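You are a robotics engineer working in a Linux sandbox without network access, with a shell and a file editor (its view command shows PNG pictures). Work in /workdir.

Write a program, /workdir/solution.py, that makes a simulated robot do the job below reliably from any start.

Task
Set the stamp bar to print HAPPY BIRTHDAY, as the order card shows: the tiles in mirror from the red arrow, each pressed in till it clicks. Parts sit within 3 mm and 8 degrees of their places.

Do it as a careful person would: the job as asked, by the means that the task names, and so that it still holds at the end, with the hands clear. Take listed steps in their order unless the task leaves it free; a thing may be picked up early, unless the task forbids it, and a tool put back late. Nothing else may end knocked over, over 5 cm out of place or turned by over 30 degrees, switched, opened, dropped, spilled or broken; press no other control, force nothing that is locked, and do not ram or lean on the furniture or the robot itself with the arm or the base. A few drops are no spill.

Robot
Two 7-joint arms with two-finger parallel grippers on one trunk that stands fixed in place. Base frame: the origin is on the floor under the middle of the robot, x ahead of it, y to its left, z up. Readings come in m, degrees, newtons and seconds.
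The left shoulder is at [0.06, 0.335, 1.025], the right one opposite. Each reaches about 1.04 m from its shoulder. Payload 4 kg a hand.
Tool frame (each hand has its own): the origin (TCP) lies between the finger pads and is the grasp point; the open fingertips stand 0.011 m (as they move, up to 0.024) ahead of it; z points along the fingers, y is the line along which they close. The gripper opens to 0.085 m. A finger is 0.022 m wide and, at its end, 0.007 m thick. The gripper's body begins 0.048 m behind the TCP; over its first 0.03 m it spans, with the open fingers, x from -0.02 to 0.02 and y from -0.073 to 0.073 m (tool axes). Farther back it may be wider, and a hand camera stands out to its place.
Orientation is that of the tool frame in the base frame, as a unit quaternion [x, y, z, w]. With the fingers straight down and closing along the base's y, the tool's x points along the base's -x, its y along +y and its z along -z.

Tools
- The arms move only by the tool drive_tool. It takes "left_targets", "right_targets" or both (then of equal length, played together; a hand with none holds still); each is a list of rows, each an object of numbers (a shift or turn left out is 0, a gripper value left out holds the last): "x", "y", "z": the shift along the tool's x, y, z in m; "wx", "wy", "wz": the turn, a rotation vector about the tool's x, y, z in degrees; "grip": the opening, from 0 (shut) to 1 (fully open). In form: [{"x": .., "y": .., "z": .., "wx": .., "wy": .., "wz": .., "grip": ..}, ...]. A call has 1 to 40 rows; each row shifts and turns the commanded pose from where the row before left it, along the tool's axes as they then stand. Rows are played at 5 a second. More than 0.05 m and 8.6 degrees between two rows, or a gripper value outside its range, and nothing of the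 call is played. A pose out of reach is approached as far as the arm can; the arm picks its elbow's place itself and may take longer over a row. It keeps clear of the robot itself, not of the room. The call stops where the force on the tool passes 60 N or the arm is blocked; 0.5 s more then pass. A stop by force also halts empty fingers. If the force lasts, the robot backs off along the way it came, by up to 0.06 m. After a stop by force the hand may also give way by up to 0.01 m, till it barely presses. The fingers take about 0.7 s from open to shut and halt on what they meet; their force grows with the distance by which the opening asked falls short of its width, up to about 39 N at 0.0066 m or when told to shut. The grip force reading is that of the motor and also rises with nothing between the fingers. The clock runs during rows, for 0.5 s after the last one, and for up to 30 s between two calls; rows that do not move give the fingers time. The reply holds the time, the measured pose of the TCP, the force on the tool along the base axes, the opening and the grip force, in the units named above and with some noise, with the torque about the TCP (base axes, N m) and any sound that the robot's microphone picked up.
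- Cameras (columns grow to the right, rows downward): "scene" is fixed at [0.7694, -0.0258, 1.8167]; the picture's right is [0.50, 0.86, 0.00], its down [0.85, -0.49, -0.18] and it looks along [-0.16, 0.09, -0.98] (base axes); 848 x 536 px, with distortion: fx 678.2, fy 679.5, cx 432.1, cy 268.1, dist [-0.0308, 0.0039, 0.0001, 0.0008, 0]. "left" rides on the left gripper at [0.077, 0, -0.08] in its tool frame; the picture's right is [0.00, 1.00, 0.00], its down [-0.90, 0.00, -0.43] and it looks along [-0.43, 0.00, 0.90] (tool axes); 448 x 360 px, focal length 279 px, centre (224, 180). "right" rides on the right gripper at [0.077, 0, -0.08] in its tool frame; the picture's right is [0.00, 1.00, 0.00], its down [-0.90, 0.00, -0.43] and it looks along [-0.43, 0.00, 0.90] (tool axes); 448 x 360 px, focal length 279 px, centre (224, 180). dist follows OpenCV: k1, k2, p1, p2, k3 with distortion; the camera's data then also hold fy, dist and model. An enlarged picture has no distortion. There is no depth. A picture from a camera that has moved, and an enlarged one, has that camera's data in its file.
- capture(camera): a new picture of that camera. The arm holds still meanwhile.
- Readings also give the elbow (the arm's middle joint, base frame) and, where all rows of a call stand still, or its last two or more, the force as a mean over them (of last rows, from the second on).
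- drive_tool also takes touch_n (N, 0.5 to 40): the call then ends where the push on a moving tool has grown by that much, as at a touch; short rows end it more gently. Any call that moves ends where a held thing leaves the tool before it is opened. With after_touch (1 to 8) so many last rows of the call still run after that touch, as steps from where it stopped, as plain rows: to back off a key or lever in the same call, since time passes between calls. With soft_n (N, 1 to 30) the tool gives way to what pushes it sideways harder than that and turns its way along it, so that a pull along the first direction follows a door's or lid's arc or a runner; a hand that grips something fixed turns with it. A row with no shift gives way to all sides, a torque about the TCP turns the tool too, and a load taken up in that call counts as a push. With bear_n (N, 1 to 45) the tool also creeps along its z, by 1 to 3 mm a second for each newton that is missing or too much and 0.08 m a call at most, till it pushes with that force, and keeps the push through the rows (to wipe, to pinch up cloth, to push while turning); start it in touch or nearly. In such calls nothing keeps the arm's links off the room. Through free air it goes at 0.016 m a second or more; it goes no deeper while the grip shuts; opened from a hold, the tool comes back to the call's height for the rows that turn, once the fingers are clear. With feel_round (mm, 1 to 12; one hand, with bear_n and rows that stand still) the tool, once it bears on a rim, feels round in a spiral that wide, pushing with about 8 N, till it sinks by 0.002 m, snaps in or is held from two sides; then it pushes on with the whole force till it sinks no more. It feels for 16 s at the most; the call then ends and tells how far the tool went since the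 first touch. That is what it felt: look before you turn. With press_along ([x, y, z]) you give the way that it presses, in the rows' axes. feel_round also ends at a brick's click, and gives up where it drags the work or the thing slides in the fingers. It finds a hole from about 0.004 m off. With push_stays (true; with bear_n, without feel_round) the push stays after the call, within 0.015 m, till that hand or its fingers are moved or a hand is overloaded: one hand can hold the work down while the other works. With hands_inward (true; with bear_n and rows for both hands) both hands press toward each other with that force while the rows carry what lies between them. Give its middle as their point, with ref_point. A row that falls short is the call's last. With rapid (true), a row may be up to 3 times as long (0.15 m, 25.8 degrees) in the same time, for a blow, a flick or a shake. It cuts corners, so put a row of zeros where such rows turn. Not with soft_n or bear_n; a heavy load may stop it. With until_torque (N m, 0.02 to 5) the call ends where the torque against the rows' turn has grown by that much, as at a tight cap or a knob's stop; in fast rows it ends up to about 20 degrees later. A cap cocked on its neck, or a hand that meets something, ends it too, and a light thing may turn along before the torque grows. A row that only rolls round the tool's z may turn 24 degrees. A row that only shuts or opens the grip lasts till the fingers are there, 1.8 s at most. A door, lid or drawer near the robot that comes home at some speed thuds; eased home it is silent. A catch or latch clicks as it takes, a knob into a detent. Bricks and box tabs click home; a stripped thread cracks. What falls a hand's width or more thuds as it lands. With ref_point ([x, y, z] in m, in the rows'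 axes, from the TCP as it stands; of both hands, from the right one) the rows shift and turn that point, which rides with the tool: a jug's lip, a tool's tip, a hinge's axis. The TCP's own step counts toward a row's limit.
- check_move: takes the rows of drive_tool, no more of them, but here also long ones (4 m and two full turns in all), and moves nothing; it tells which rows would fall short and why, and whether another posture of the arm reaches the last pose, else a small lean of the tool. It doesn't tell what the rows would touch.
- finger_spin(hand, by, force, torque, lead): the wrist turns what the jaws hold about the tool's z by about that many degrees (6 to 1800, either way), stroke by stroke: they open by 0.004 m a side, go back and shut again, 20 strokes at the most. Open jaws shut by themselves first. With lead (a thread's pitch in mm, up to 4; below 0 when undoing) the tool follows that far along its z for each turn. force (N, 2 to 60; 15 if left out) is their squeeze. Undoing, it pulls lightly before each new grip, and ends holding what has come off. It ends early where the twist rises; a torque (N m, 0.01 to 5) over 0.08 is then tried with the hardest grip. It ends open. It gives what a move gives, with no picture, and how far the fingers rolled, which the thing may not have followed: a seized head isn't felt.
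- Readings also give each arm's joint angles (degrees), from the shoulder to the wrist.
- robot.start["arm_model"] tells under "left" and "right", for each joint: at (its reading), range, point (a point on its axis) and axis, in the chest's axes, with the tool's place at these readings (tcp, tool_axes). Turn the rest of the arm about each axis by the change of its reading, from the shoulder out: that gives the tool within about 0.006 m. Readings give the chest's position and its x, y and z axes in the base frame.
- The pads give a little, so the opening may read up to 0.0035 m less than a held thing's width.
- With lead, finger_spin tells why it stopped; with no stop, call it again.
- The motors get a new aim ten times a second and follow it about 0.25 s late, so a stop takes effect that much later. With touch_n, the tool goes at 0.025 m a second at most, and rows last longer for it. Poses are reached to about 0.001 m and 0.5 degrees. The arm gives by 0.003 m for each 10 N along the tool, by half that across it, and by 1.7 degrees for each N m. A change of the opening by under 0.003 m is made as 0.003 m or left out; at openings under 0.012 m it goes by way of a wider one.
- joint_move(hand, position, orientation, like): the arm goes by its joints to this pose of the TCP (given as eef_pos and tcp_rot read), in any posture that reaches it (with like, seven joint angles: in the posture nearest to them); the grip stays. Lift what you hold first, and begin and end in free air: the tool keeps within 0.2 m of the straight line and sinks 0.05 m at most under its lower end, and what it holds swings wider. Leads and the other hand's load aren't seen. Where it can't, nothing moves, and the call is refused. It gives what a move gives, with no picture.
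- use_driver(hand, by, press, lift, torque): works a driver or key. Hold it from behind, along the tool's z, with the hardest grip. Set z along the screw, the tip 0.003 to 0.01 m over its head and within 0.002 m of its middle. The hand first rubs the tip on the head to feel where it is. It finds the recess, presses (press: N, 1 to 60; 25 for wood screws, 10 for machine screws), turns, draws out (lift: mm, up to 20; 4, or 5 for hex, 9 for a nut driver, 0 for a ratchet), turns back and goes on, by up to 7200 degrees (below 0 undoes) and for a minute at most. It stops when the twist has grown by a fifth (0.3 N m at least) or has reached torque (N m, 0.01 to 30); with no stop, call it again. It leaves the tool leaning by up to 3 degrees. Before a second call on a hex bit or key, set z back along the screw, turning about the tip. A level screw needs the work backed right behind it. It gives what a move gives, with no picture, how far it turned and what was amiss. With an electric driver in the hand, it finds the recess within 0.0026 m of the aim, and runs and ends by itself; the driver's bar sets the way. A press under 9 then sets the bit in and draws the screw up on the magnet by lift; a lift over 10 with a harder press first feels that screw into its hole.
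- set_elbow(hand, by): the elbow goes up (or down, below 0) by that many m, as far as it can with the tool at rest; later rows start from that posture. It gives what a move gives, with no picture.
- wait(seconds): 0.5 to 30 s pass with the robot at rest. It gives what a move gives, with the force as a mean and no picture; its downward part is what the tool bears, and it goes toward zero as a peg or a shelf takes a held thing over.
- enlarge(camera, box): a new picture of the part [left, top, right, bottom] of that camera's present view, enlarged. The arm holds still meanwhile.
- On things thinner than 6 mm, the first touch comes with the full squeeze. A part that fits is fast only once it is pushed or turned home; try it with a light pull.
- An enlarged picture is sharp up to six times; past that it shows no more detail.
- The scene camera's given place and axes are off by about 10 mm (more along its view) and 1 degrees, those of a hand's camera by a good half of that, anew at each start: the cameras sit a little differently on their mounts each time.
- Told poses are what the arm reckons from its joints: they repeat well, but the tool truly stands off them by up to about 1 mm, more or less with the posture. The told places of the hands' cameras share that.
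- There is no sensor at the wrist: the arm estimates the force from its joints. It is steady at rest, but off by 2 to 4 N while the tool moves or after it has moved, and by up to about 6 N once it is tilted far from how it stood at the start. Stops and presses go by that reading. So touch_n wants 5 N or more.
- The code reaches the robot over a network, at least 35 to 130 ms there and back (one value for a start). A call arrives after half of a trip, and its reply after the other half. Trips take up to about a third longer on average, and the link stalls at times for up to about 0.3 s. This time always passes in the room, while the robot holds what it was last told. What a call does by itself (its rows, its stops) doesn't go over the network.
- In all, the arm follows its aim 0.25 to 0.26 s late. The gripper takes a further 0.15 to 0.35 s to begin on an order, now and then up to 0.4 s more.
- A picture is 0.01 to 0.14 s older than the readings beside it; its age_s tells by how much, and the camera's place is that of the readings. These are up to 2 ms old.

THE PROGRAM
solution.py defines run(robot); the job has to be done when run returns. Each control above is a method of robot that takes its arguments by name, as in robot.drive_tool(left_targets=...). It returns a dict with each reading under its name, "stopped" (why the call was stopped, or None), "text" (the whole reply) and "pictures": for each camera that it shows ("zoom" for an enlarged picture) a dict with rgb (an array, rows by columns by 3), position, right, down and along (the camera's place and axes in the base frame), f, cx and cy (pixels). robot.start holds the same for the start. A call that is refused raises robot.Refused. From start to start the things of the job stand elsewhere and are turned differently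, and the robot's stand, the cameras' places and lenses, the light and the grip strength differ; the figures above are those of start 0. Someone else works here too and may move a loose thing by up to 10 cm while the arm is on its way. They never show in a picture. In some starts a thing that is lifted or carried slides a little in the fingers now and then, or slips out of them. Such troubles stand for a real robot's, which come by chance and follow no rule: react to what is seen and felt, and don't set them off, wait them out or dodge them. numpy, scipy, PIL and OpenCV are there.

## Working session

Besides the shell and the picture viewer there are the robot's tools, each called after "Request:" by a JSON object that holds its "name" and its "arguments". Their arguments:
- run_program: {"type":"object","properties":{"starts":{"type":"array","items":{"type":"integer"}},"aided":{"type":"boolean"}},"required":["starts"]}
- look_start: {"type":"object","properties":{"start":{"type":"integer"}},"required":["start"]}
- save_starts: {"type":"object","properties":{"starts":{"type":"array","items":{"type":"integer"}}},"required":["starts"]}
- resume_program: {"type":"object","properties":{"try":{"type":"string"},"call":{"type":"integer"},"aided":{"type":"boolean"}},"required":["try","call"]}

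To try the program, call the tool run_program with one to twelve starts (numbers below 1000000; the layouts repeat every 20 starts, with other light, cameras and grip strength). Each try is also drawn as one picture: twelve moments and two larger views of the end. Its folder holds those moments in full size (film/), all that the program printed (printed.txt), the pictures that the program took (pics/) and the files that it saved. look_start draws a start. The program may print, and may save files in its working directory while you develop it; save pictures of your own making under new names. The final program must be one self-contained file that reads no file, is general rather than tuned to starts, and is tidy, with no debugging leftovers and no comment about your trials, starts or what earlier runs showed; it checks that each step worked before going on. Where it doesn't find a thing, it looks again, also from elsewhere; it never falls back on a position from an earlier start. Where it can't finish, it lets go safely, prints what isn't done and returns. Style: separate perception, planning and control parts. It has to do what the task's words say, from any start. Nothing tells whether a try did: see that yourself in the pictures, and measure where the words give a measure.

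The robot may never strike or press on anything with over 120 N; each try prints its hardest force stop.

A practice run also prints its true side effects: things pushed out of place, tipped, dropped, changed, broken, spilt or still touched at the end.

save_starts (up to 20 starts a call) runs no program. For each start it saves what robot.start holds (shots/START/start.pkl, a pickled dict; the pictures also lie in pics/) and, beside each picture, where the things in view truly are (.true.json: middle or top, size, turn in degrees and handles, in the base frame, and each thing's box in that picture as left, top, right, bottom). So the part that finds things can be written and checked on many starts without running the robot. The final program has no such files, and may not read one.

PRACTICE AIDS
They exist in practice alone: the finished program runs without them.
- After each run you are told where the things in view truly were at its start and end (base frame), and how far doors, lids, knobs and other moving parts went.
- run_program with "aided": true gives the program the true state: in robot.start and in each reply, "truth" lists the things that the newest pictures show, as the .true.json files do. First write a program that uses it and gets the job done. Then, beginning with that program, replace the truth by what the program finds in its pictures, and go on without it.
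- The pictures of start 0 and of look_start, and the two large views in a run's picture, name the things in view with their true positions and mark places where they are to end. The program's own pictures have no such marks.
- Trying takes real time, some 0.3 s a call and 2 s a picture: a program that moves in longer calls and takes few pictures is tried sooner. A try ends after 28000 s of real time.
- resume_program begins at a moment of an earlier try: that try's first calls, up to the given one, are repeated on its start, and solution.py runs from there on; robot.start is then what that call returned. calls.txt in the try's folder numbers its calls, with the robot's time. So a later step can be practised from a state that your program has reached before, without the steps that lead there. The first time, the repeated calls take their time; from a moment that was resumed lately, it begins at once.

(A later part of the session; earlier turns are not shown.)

View /workdir/dev/m.png

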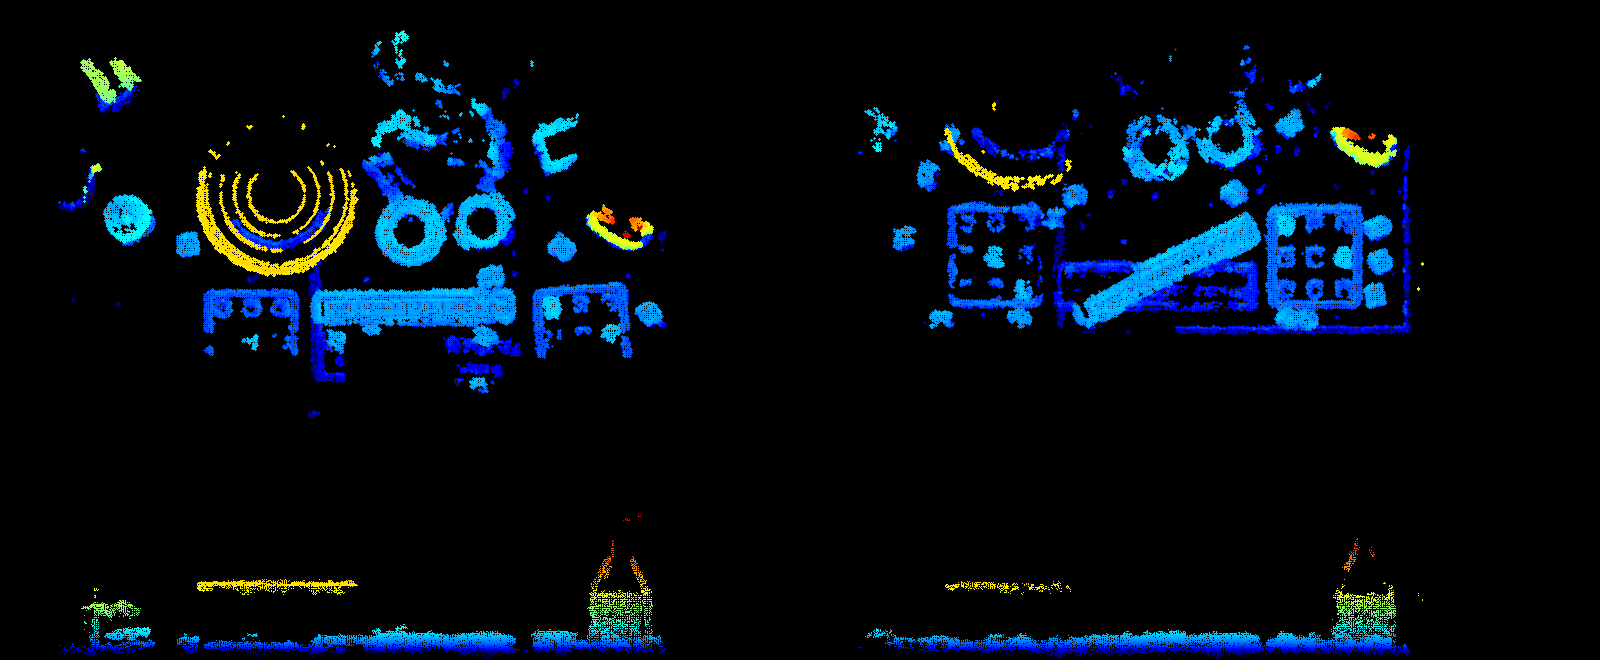

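```bash
cd /workdir; ls -la . src dev runs; wc -l src/*.py dev/*.py
```

```text
.:
total 44
drwxr-xr-x  8 agent agent 4096 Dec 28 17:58 .
drwxr-xr-x 22 root  root  4096 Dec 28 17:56 ..
drwxr-xr-x  2 agent agent 4096 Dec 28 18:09 dev
drwxr-xr-x  2 agent agent 4096 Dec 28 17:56 pics
drwxr-xr-x  7 agent agent 4096 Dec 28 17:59 runs
drwxr-xr-x 22 agent agent 4096 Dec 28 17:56 shots
-rw-r--r--  1 agent agent 6403 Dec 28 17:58 solution.py
drwxr-xr-x  2 agent agent 4096 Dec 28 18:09 src
drwxr-xr-x  3 agent agent 4096 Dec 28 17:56 start0

dev:
total 24004
drwxr-xr-x 2 agent agent    4096 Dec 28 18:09 .
drwxr-xr-x 8 agent agent    4096 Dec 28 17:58 ..
-rw-r--r-- 1 agent agent    3224 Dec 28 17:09 base.py
-rw-r--r-- 1 agent agent    6403 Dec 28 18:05 collect.py
-rw-r--r-- 1 agent agent 6794405 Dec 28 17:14 letters.pkl
-rw-r--r-- 1 agent agent    1245 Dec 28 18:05 lib.py
-rw-r--r-- 1 agent agent  151136 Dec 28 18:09 m.png
-rw-r--r-- 1 agent agent  880927 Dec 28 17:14 m2.png
-rw-r--r-- 1 agent agent 1399468 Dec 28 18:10 m_005_start17.png
-rw-r--r-- 1 agent agent 1520761 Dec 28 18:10 m_005_start3.png
-rw-r--r-- 1 agent agent     744 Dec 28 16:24 mont.py
-rw-r--r-- 1 agent agent 2872807 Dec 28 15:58 scenes0.png
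-rw-r--r-- 1 agent agent 2744757 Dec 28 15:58 scenes1.png
-rw-r--r-- 1 agent agent 2771313 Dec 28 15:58 scenes2.png
-rw-r--r-- 1 agent agent 2624603 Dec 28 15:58 scenes3.png
-rw-r--r-- 1 agent agent 2749531 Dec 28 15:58 scenes4.png
-rw-r--r-- 1 agent agent     606 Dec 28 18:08 t.py
-rw-r--r-- 1 agent agent    1094 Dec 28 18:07 t_cal.py
-rw-r--r-- 1 agent agent    1158 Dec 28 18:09 t_cloud.py
-rw-r--r-- 1 agent agent    1705 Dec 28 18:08 t_glyph.py
-rw-r--r-- 1 agent agent    1459 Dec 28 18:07 t_tiles.py

runs:
total 28
drwxr-xr-x 7 agent agent 4096 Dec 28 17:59 .
drwxr-xr-x 8 agent agent 4096 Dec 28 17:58 ..
drwxr-xr-x 2 agent agent 4096 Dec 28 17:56 002_start0
drwxr-xr-x 2 agent agent 4096 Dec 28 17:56 003_start0
drwxr-xr-x 2 agent agent 4096 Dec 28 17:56 004_start0
drwxr-xr-x 4 agent agent 4096 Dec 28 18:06 005_start17
drwxr-xr-x 4 agent agent 4096 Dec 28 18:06 005_start3

src:
total 60
drwxr-xr-x 2 agent agent  4096 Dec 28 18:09 .
drwxr-xr-x 8 agent agent  4096 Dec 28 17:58 ..
-rw-r--r-- 1 agent agent  5922 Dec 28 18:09 00_head.py
-rw-r--r-- 1 agent agent 11157 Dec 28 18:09 10_views.py
-rw-r--r-- 1 agent agent  6131 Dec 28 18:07 11_bar.py
-rw-r--r-- 1 agent agent 19997 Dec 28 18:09 12_tiles.py
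-rw-r--r-- 1 agent agent  3508 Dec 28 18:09 13_cloud.py
  162 src/00_head.py
  238 src/10_views.py
  134 src/11_bar.py
  405 src/12_tiles.py
   65 src/13_cloud.py
   58 dev/base.py
  109 dev/collect.py
   20 dev/lib.py
   15 dev/mont.py
   12 dev/t.py
   16 dev/t_cal.py
   20 dev/t_cloud.py
   28 dev/t_glyph.py
   20 dev/t_tiles.py
 1302 total
```

```bash
cd /workdir; cat src/00_head.py src/10_views.py
```

```text
"""Set the stamp bar to print HAPPY BIRTHDAY.

The hand cameras survey the table and are calibrated on the bar's slots. Each
tile is then found, read, gripped by its ends, lined up over its slot by eye and
pressed home. A tile that lies on its side, or that the hand cannot take straight
to its slot, is first set down on a free spot and taken again.

Poses are 4x4 matrices in the base frame; lengths are in m and angles in degrees.
"""
import functools
import itertools
from dataclasses import dataclass, field

import cv2
import numpy as np
from scipy import ndimage
from scipy.optimize import least_squares
from scipy.spatial import cKDTree
from scipy.spatial.transform import Rotation

# =============================================================================
# The parts
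# =============================================================================

MM = 0.001
X, Y, Z = np.eye(3)
HEART = "*"
TEXT = "HAPPY" + HEART + "BIRTHDAY"
TABLE_Z = 0.76                                 # nominal; measured from the bar
WORK_AREA = np.array([[0.20, -0.66], [0.93, 0.66]])

# Tile frame: origin in the middle of the face under the letter, z out of that
# face, y toward the letter's top. Boxes are (low corner, high corner).
TILE_BODY = np.array([[-10.0, -13.5, -13.0], [10.0, 13.5, 0.0]]) * MM
TILE_FOOT = np.array([[-7.0, -9.0, -20.0], [7.0, 9.0, -13.0]]) * MM
TILE_RELIEF = np.array([[-7.4, -10.4, 0.0], [7.4, 10.4, 2.0]]) * MM
TILE_MIDDLE = np.array([0.0, 0.0, -9.0]) * MM
EDGE_RADIUS = 0.7 * MM
STROKE_RADIUS = 1.1 * MM

# Letters as seen on a tile (in mirror): polylines x0, y0, x1, y1, ... in mm.
STEM = [6.25, -9.2, 6.25, 9.2]
GLYPHS = {
    "A": [[-6.25, -9.2, 0, 9.2, 6.25, -9.2], [-4.2, -3.4, 4.2, -3.4]],
    "B": [STEM + [0.3, 9.2, -3.3, 7.8, -4.7, 4.8, -3.3, 1.7, 0.3, 0.4],
          [6.25, 0.4, -0.3, 0.4, -4.3, -1, -5.9, -4.4, -4.3, -7.8, -0.3, -9.2, 6.25, -9.2]],
    "D": [STEM + [1.2, 9.2, -2.3, 8, -5, 4.6, -6, 0, -5, -4.6, -2.3, -8, 1.2, -9.2, 6.25, -9.2]],
    "E": [[-6.25, -9.2] + STEM + [-6.25, 9.2], [6.25, 0, -3.7, 0]],
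    "H": [STEM, [-6.25, -9.2, -6.25, 9.2], [-6.25, 0, 6.25, 0]],
    "I": [[0, -9.2, 0, 9.2], [-3.4, 9.2, 3.4, 9.2], [-3.4, -9.2, 3.4, -9.2]],
    "L": [[-6.25, -9.2] + STEM],
    "M": [STEM + [0, -1.8, -6.25, 9.2, -6.25, -9.2]],
    "P": [STEM + [0, 9.2, -3.6, 8.2, -5.7, 5.7, -5.7, 2.6, -3.6, 0.1, 0, -0.9, 6.25, -0.9]],
    "R": [STEM + [0, 9.2, -3.4, 8.2, -5.5, 5.9, -5.5, 3.1, -3.4, 0.8, 0, -0.2, 6.25, -0.2],
          [0, -0.2, -6.25, -9.2]],
    "T": [[0, -9.2, 0, 9.2], [-6.25, 9.2, 6.25, 9.2]],
    "V": [[-6.25, 9.2, 0, -9.2, 6.25, 9.2]],
    "Y": [[-6.25, 9.2, 0, 0, 6.25, 9.2], [0, 0, 0, -9.2]],
    HEART: [[0, -6.6, -6.1, 1, -6.1, 4.4, -3.4, 6.3, 0, 2.9, 3.4, 6.3, 6.1, 4.4, 6.1, 1, 0, -6.6]],
}
HALF_TURN_ALIKE = "HI"

# Bar frame: origin in the middle of its top, x toward the red arrow, z up. A tile
# that is set right has the same axes.
BAR_BOX = np.array([[-172.5, -23.0, -19.0], [172.5, 23.0, 0.0]]) * MM
SLOT_X = (139.75 - 21.5 * np.arange(len(TEXT))) * MM
SLOT_MOUTH = np.array([17.4, 21.4]) * MM
ARROW = np.array([[153.3, 0.0], [167.3, -11.0], [167.3, 11.0]]) * MM
SEATED_Z = 13.0 * MM                           # tile origin over the bar's top, when home

# The hands
HANDS = ("left", "right")
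FULL_OPENING = 0.085
FINGERTIP = 0.0235                             # ahead of the TCP, at a tile's width
PICTURE = np.array([448.0, 360.0])
FOCAL = 279.3


# =============================================================================
# Geometry
# =============================================================================

def unit(v):
    return v / np.maximum(np.linalg.norm(v, axis=-1, keepdims=True), 1e-12)


def pose_of(position=(0.0, 0.0, 0.0), axes=np.eye(3)):
    pose = np.eye(4)
    pose[:3, :3] = axes
    pose[:3, 3] = position
    return pose


def rotation(vector):
    """Matrix of a rotation vector in radians."""
    return cv2.Rodrigues(np.asarray(vector, float))[0]


def rotation_vector(axes):
    return Rotation.from_matrix(axes).as_rotvec()


def about(axis, degrees):
    return rotation(np.radians(degrees) * axis)


def inverse(pose):
    return pose_of(-pose[:3, :3].T @ pose[:3, 3], pose[:3, :3].T)


def carry(pose, points):
    """Points given in the frame of a pose, in the frame that the pose is given in."""
    return points @ pose[:3, :3].T + pose[:3, 3]


def shifted(pose, shift):
    return pose_of(pose[:3, 3] + shift, pose[:3, :3])


def nudged(pose, step):
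    """The pose after a shift (step[:3]) and a turn (step[3:], radians) along its own axes."""
    return pose @ pose_of(step[:3], rotation(step[3:]))


def angle_between(a, b):
    return np.degrees(np.arccos(np.clip(unit(a) @ unit(b), -1.0, 1.0)))


def gap_between(a, b):
    """Distance and angle from one pose to another."""
    cosine = (np.trace(a[:3, :3].T @ b[:3, :3]) - 1.0) / 2.0
    return np.linalg.norm(a[:3, 3] - b[:3, 3]), np.degrees(np.arccos(np.clip(cosine, -1.0, 1.0)))


def fingers_down(yaw=0.0, pitch=0.0):
    """Tool axes. At yaw 0 the camera is on the robot's side; pitch turns it to look back."""
    return about(Z, yaw) @ np.diag([-1.0, 1.0, -1.0]) @ about(Y, pitch)


def corners(box):
    return np.array(list(itertools.product(*box.T)))


def grown(box, margin):
    return box + np.array([[-1.0], [1.0]]) * margin


def box_distance(box, points):
    """Signed distance of points to a box."""
    excess = np.maximum(box[0] - points, points - box[1])
    return np.linalg.norm(np.maximum(excess, 0.0), axis=-1) + np.minimum(excess.max(axis=-1), 0.0)


def hidden_by(box, points, eye):
    """Which of the points the box hides from the eye."""
    ray = eye - points
    ray = np.where(np.abs(ray) < 1e-9, 1e-9, ray)
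    a, b = (box[0] - points) / ray, (box[1] - points) / ray
    enter, leave = np.minimum(a, b).max(axis=1), np.maximum(a, b).min(axis=1)
    return (enter < leave) & (leave > 0.0) & (enter < 1.0)


# =============================================================================
# Perception: pictures and edge fitting
# =============================================================================

@dataclass
class Camera:
    """What has been learnt about one hand camera."""
    mount: np.ndarray = field(default_factory=lambda: np.eye(4))    # true pose in the told one
    cast: np.ndarray = field(default_factory=lambda: np.zeros(2))   # log red/green, blue/green of grey

    def learn_cast(self, views):
        colour = np.concatenate([cv2.blur(v.rgb, (5, 5))[:220:4, ::4].reshape(-1, 3) for v in views])
        logs = np.log(colour + 12.0)
        tint = logs[:, [0, 2]] - logs[:, [1]]
        grey = (np.abs(tint) < 0.15).all(axis=1) & (colour.max(axis=1) < 245) & (colour[:, 1] > 90)
        if grey.sum() > 50:
            self.cast = np.median(tint[grey], axis=0)


class View:
    """One undistorted picture and the place it was taken from."""

    def __init__(self, picture, camera):
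        axes = np.column_stack([picture["right"], picture["down"], picture["along"]])
        self.told = pose_of(picture["position"], Rotation.from_matrix(axes).as_matrix())
        self.camera = camera
        self.rgb = np.asarray(picture["rgb"])
        self.f = float(picture["f"])
        self.centre = np.array([picture["cx"], picture["cy"]]) - 0.5
        self.size = np.array(self.rgb.shape[1::-1])
        self.blockers = []                     # (pose, box) of things known to be in the way

    @property
    def pose(self):
        return self.told @ self.camera.mount

    @property
    def eye(self):
        return self.pose[:3, 3]

    def colour(self):
        return cv2.GaussianBlur(self.rgb.astype(np.float32), (0, 0), 0.9)

    def tints(self, colour):
        """Log red/green and blue/green of colours, free of the camera's cast."""
        logs = np.log(colour + 12.0)
        return (logs[..., 0] - logs[..., 1] - float(self.camera.cast[0]),
                logs[..., 2] - logs[..., 1] - float(self.camera.cast[1]))

    def pinkness(self, colour):
        """Above 0 for pink and red; 0 or less for grey, wood, blue and green."""
        red, blue = self.tints(colour)
        return np.minimum(np.minimum(red, red + 1.5 * blue), 2.0 * red - 1.2 * blue)

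    def pale_pink(self, colour):
        """Whether colours may be a tile's body: in any light, next to wood, or burnt out."""
        red, blue = self.tints(colour)
        return ((red > 0.015) & (red < 0.5) & (red + blue > 0.0) & (blue < red + 0.1)) | (colour.min(axis=-1) > 225)

    def project(self, points):
        local = carry(inverse(self.pose), points)
        return local[..., :2] / np.maximum(local[..., 2:], 1e-3) * self.f + self.centre

    def shows(self, pixels, border=1.0):
        return ((pixels >= border) & (pixels <= self.size - 1 - border)).all(axis=-1)

    def unblocked(self, points):
        free = np.ones(len(points), bool)
        for pose, box in self.blockers:
            back = inverse(pose)
            free &= ~hidden_by(box, carry(back, points), carry(back, self.eye))
        return free

    def at_height(self, pixels, z):
        """Where the rays through the pixels meet a level plane."""
        flat = (np.asarray(pixels, float) - self.centre) / self.f
        rays = np.concatenate([flat, np.ones(flat.shape[:-1] + (1,))], axis=-1) @ self.pose[:3, :3].T
        return self.eye + rays * ((z - self.eye[2]) / np.minimum(rays[..., 2:], -1e-3))

    def sample(self, pixels):
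        grid = np.asarray(pixels, np.float32).reshape(len(pixels), -1, 2)
        values = cv2.remap(self.colour, grid, None, cv2.INTER_LINEAR, borderMode=cv2.BORDER_REPLICATE)
        return values.reshape(pixels.shape[:-1] + (3,))

    def homography(self, plane):
        """Takes (x, y, 1) on the z = 0 plane of a pose to pixels."""
        local = inverse(self.pose) @ plane
        lens = np.array([[self.f, 0, self.centre[0]], [0, self.f, self.centre[1]], [0, 0, 1]])
        return lens @ local[:3, [0, 1, 3]]

    def flatten(self, image, plane, low, step, shape):
        """The image as it lies on a plane: columns along x, rows along y, from the point low."""
        grid = np.array([[step, 0, low[0]], [0, step, low[1]], [0, 0, 1]])
        return cv2.warpPerspective(image, self.homography(plane) @ grid, tuple(shape),
                                   flags=cv2.INTER_LINEAR | cv2.WARP_INVERSE_MAP)


@functools.cache
def clear_of_fingers():
    """The part of a wide picture that the open fingers leave free."""
    mask = np.ones(PICTURE[::-1].astype(int), np.uint8)
    finger = np.array([[86, 216], [126, 216], [126, 280], [76, 360], [0, 360], [0, 280]])
    for outline in (finger, finger * [-1, 1] + [448, 0]):
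        cv2.fillPoly(mask, [outline.astype(np.int32)], 0)
    return mask


DARK_INSIDE, OUTLINE, CREASE = range(3)


@dataclass
class Edges:
    """Points on a thing's visible edges, each with the way out across its edge."""
    points: np.ndarray
    across: np.ndarray
    kind: np.ndarray

    @classmethod
    def seen_from(cls, eye, points, along, outward, kind):
        across = unit(np.cross(along, eye - points))
        across *= np.where(np.sum(across * outward, axis=1) < 0, -1.0, 1.0)[:, None]
        return cls(points, across, np.broadcast_to(kind, len(points)))

    @classmethod
    def joined(cls, parts):
        return cls(*(np.concatenate(column) for column in zip(*((p.points, p.across, p.kind) for p in parts))))

    def only(self, keep):
        return Edges(self.points[keep], self.across[keep], self.kind[keep])

    def moved(self, pose):
        return Edges(carry(pose, self.points), self.across @ pose[:3, :3].T, self.kind)


@dataclass
class Matches:
    """Edge points of a thing, each with the plane through the camera that it was seen in."""
    view: View
    points: np.ndarray
    planes: np.ndarray
    weights: np.ndarray
    kind: np.ndarray
    rise: np.ndarray            # 1 where the picture gets brighter outward, -1 where darker
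    pixel: float = MM           # size of a pixel at the thing
    bleed: float = 0.0          # how far bright parts spread into dark ones

    def misses(self, pose):
        local = carry(inverse(self.view.pose) @ pose, self.points)
        return np.sum(local * self.planes, axis=1) - self.rise * self.bleed


def match_edges(view, model, pose, reach):
    """Looks across each edge of the model, up to reach either way, for its like in the picture."""
    edges = model(carry(inverse(pose), view.eye))
    world = edges.moved(pose)
    pixels = view.project(world.points)
    keep = view.shows(pixels, 2.0) & view.unblocked(world.points)
    edges, world, pixels = edges.only(keep), world.only(keep), pixels[keep]
    if len(pixels) == 0:
        return Matches(view, edges.points, edges.points, np.zeros(0), edges.kind, np.zeros(0))
    per_mm = view.project(world.points + MM * world.across) - pixels
    scale = np.median(np.linalg.norm(per_mm, axis=1))
    normals = unit(per_mm)
    span = max(reach / MM * scale, 1.6)
    step = max(0.7, span / 12.0)
    count = int(np.ceil(span / step)) + 2
    offsets = np.arange(-count, count + 1) * step
    colour = view.sample(pixels[:, None] + normals[:, None] * offsets[None, :, None])
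    level = colour[..., 1].mean(axis=1, keepdims=True) + 25.0
    slope = (colour[:, 2:] - colour[:, :-2]) / (2.0 * min(step, 1.2) * level[..., None])
    green, less_pink = slope[..., 1], np.maximum(slope[..., 1] - slope[..., 0], 0.0)
    kind = edges.kind[:, None]
    response = np.where(kind == DARK_INSIDE, np.maximum(green, 0.0),
                        np.abs(green) + np.where(kind == OUTLINE, less_pink, 0.0))
    left, middle, right = response[:, :-2], response[:, 1:-1], response[:, 2:]
    nearness = np.exp(-0.5 * (offsets[2:-2] / (0.7 * span)) ** 2)
    merit = np.where((middle > left) & (middle >= right), middle / (middle + 0.05) * nearness, 0.0)
    rows, best = np.arange(len(pixels)), merit.argmax(axis=1)
    a, b, c = left[rows, best], middle[rows, best], right[rows, best]
    offset = offsets[2:-2][best] + 0.5 * step * np.clip((c - a) / np.maximum(2 * b - a - c, 1e-9), -1, 1)
    weights = np.where(merit[rows, best] > 0, b ** 2 / (b ** 2 + 0.02 ** 2), 0.0)
    target = (pixels + normals * offset[:, None] - view.centre) / view.f
    planes = unit(np.column_stack([normals, -np.sum(normals * target, axis=1)]))
    rise = np.tanh(green[rows, best + 1] / 0.1)
    return Matches(view, edges.points, planes, weights, edges.kind, rise, MM / scale)


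def fit_pose(views, model, pose, reaches, prior=None, slack=(0.03, 0.03, 0.03, 0.5, 0.5, 0.5)):
    """Pulls a model's pose onto the edges in the views; returns it with the last matches.

    slack tells how far the pose may plausibly lie from the prior, along and about its axes.
    """
    prior = pose if prior is None else prior
    stiffness = (0.6 * MM / np.asarray(slack)) ** 2
    for reach in reaches:
        found = [match_edges(view, model, pose, reach * MM) for view in views]
        for tolerance in (0.5 * reach * MM, 0.25 * reach * MM):
            back = inverse(pose) @ prior
            normal = np.diag(np.concatenate([stiffness, np.full(len(found), 10.0)]))
            pull = normal @ np.concatenate([back[:3, 3], cv2.Rodrigues(back[:3, :3])[0][:, 0],
                                            [0.4 * m.pixel - m.bleed for m in found]])
            for k, m in enumerate(found):
                planes = m.planes @ (m.view.pose[:3, :3].T @ pose[:3, :3])
                rows = np.hstack([planes, np.cross(m.points, planes), -np.outer(m.rise, np.eye(len(found))[k])])
                misses = m.misses(pose)
                weights = m.weights / (1.0 + (misses / max(tolerance, 1.2 * m.pixel)) ** 2) ** 2
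                normal += rows.T @ (rows * weights[:, None])
                pull -= rows.T @ (weights * misses)
            step = np.linalg.solve(normal, pull)
            pose = nudged(pose, step[:6])
            for m, change in zip(found, step[6:]):
                m.bleed = np.clip(m.bleed + change, -0.5 * m.pixel, 1.5 * m.pixel)
    return pose, found


def support(found, pose, kinds, tolerance=0.45 * MM):
    """Share of the expected edge points of these kinds that the pictures bear out, and their number."""
    hits = np.concatenate([
        (m.weights * np.exp(-(m.misses(pose) / max(tolerance, m.pixel)) ** 4))[np.isin(m.kind, kinds)] for m in found])
    return (hits.mean() if len(hits) else 0.0), len(hits)


def polygon_samples(outline, spacing, inset):
    """Points along an anticlockwise outline in z = 0, with the ways along and out of it."""
    points, along = [], []
    for a, b in zip(outline, np.roll(outline, -1, axis=0)):
        length = np.linalg.norm(b - a)
        for s in np.linspace(inset, length - inset, max(2, round(length / spacing))):
            points.append([*(a + (b - a) * s / length), 0.0])
            along.append([*((b - a) / length), 0.0])
    return np.array(points), np.array(along), np.cross(along, Z)


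def rectangle(half):
    return np.array([[1, -1], [1, 1], [-1, 1], [-1, -1]]) * np.asarray(half)
```

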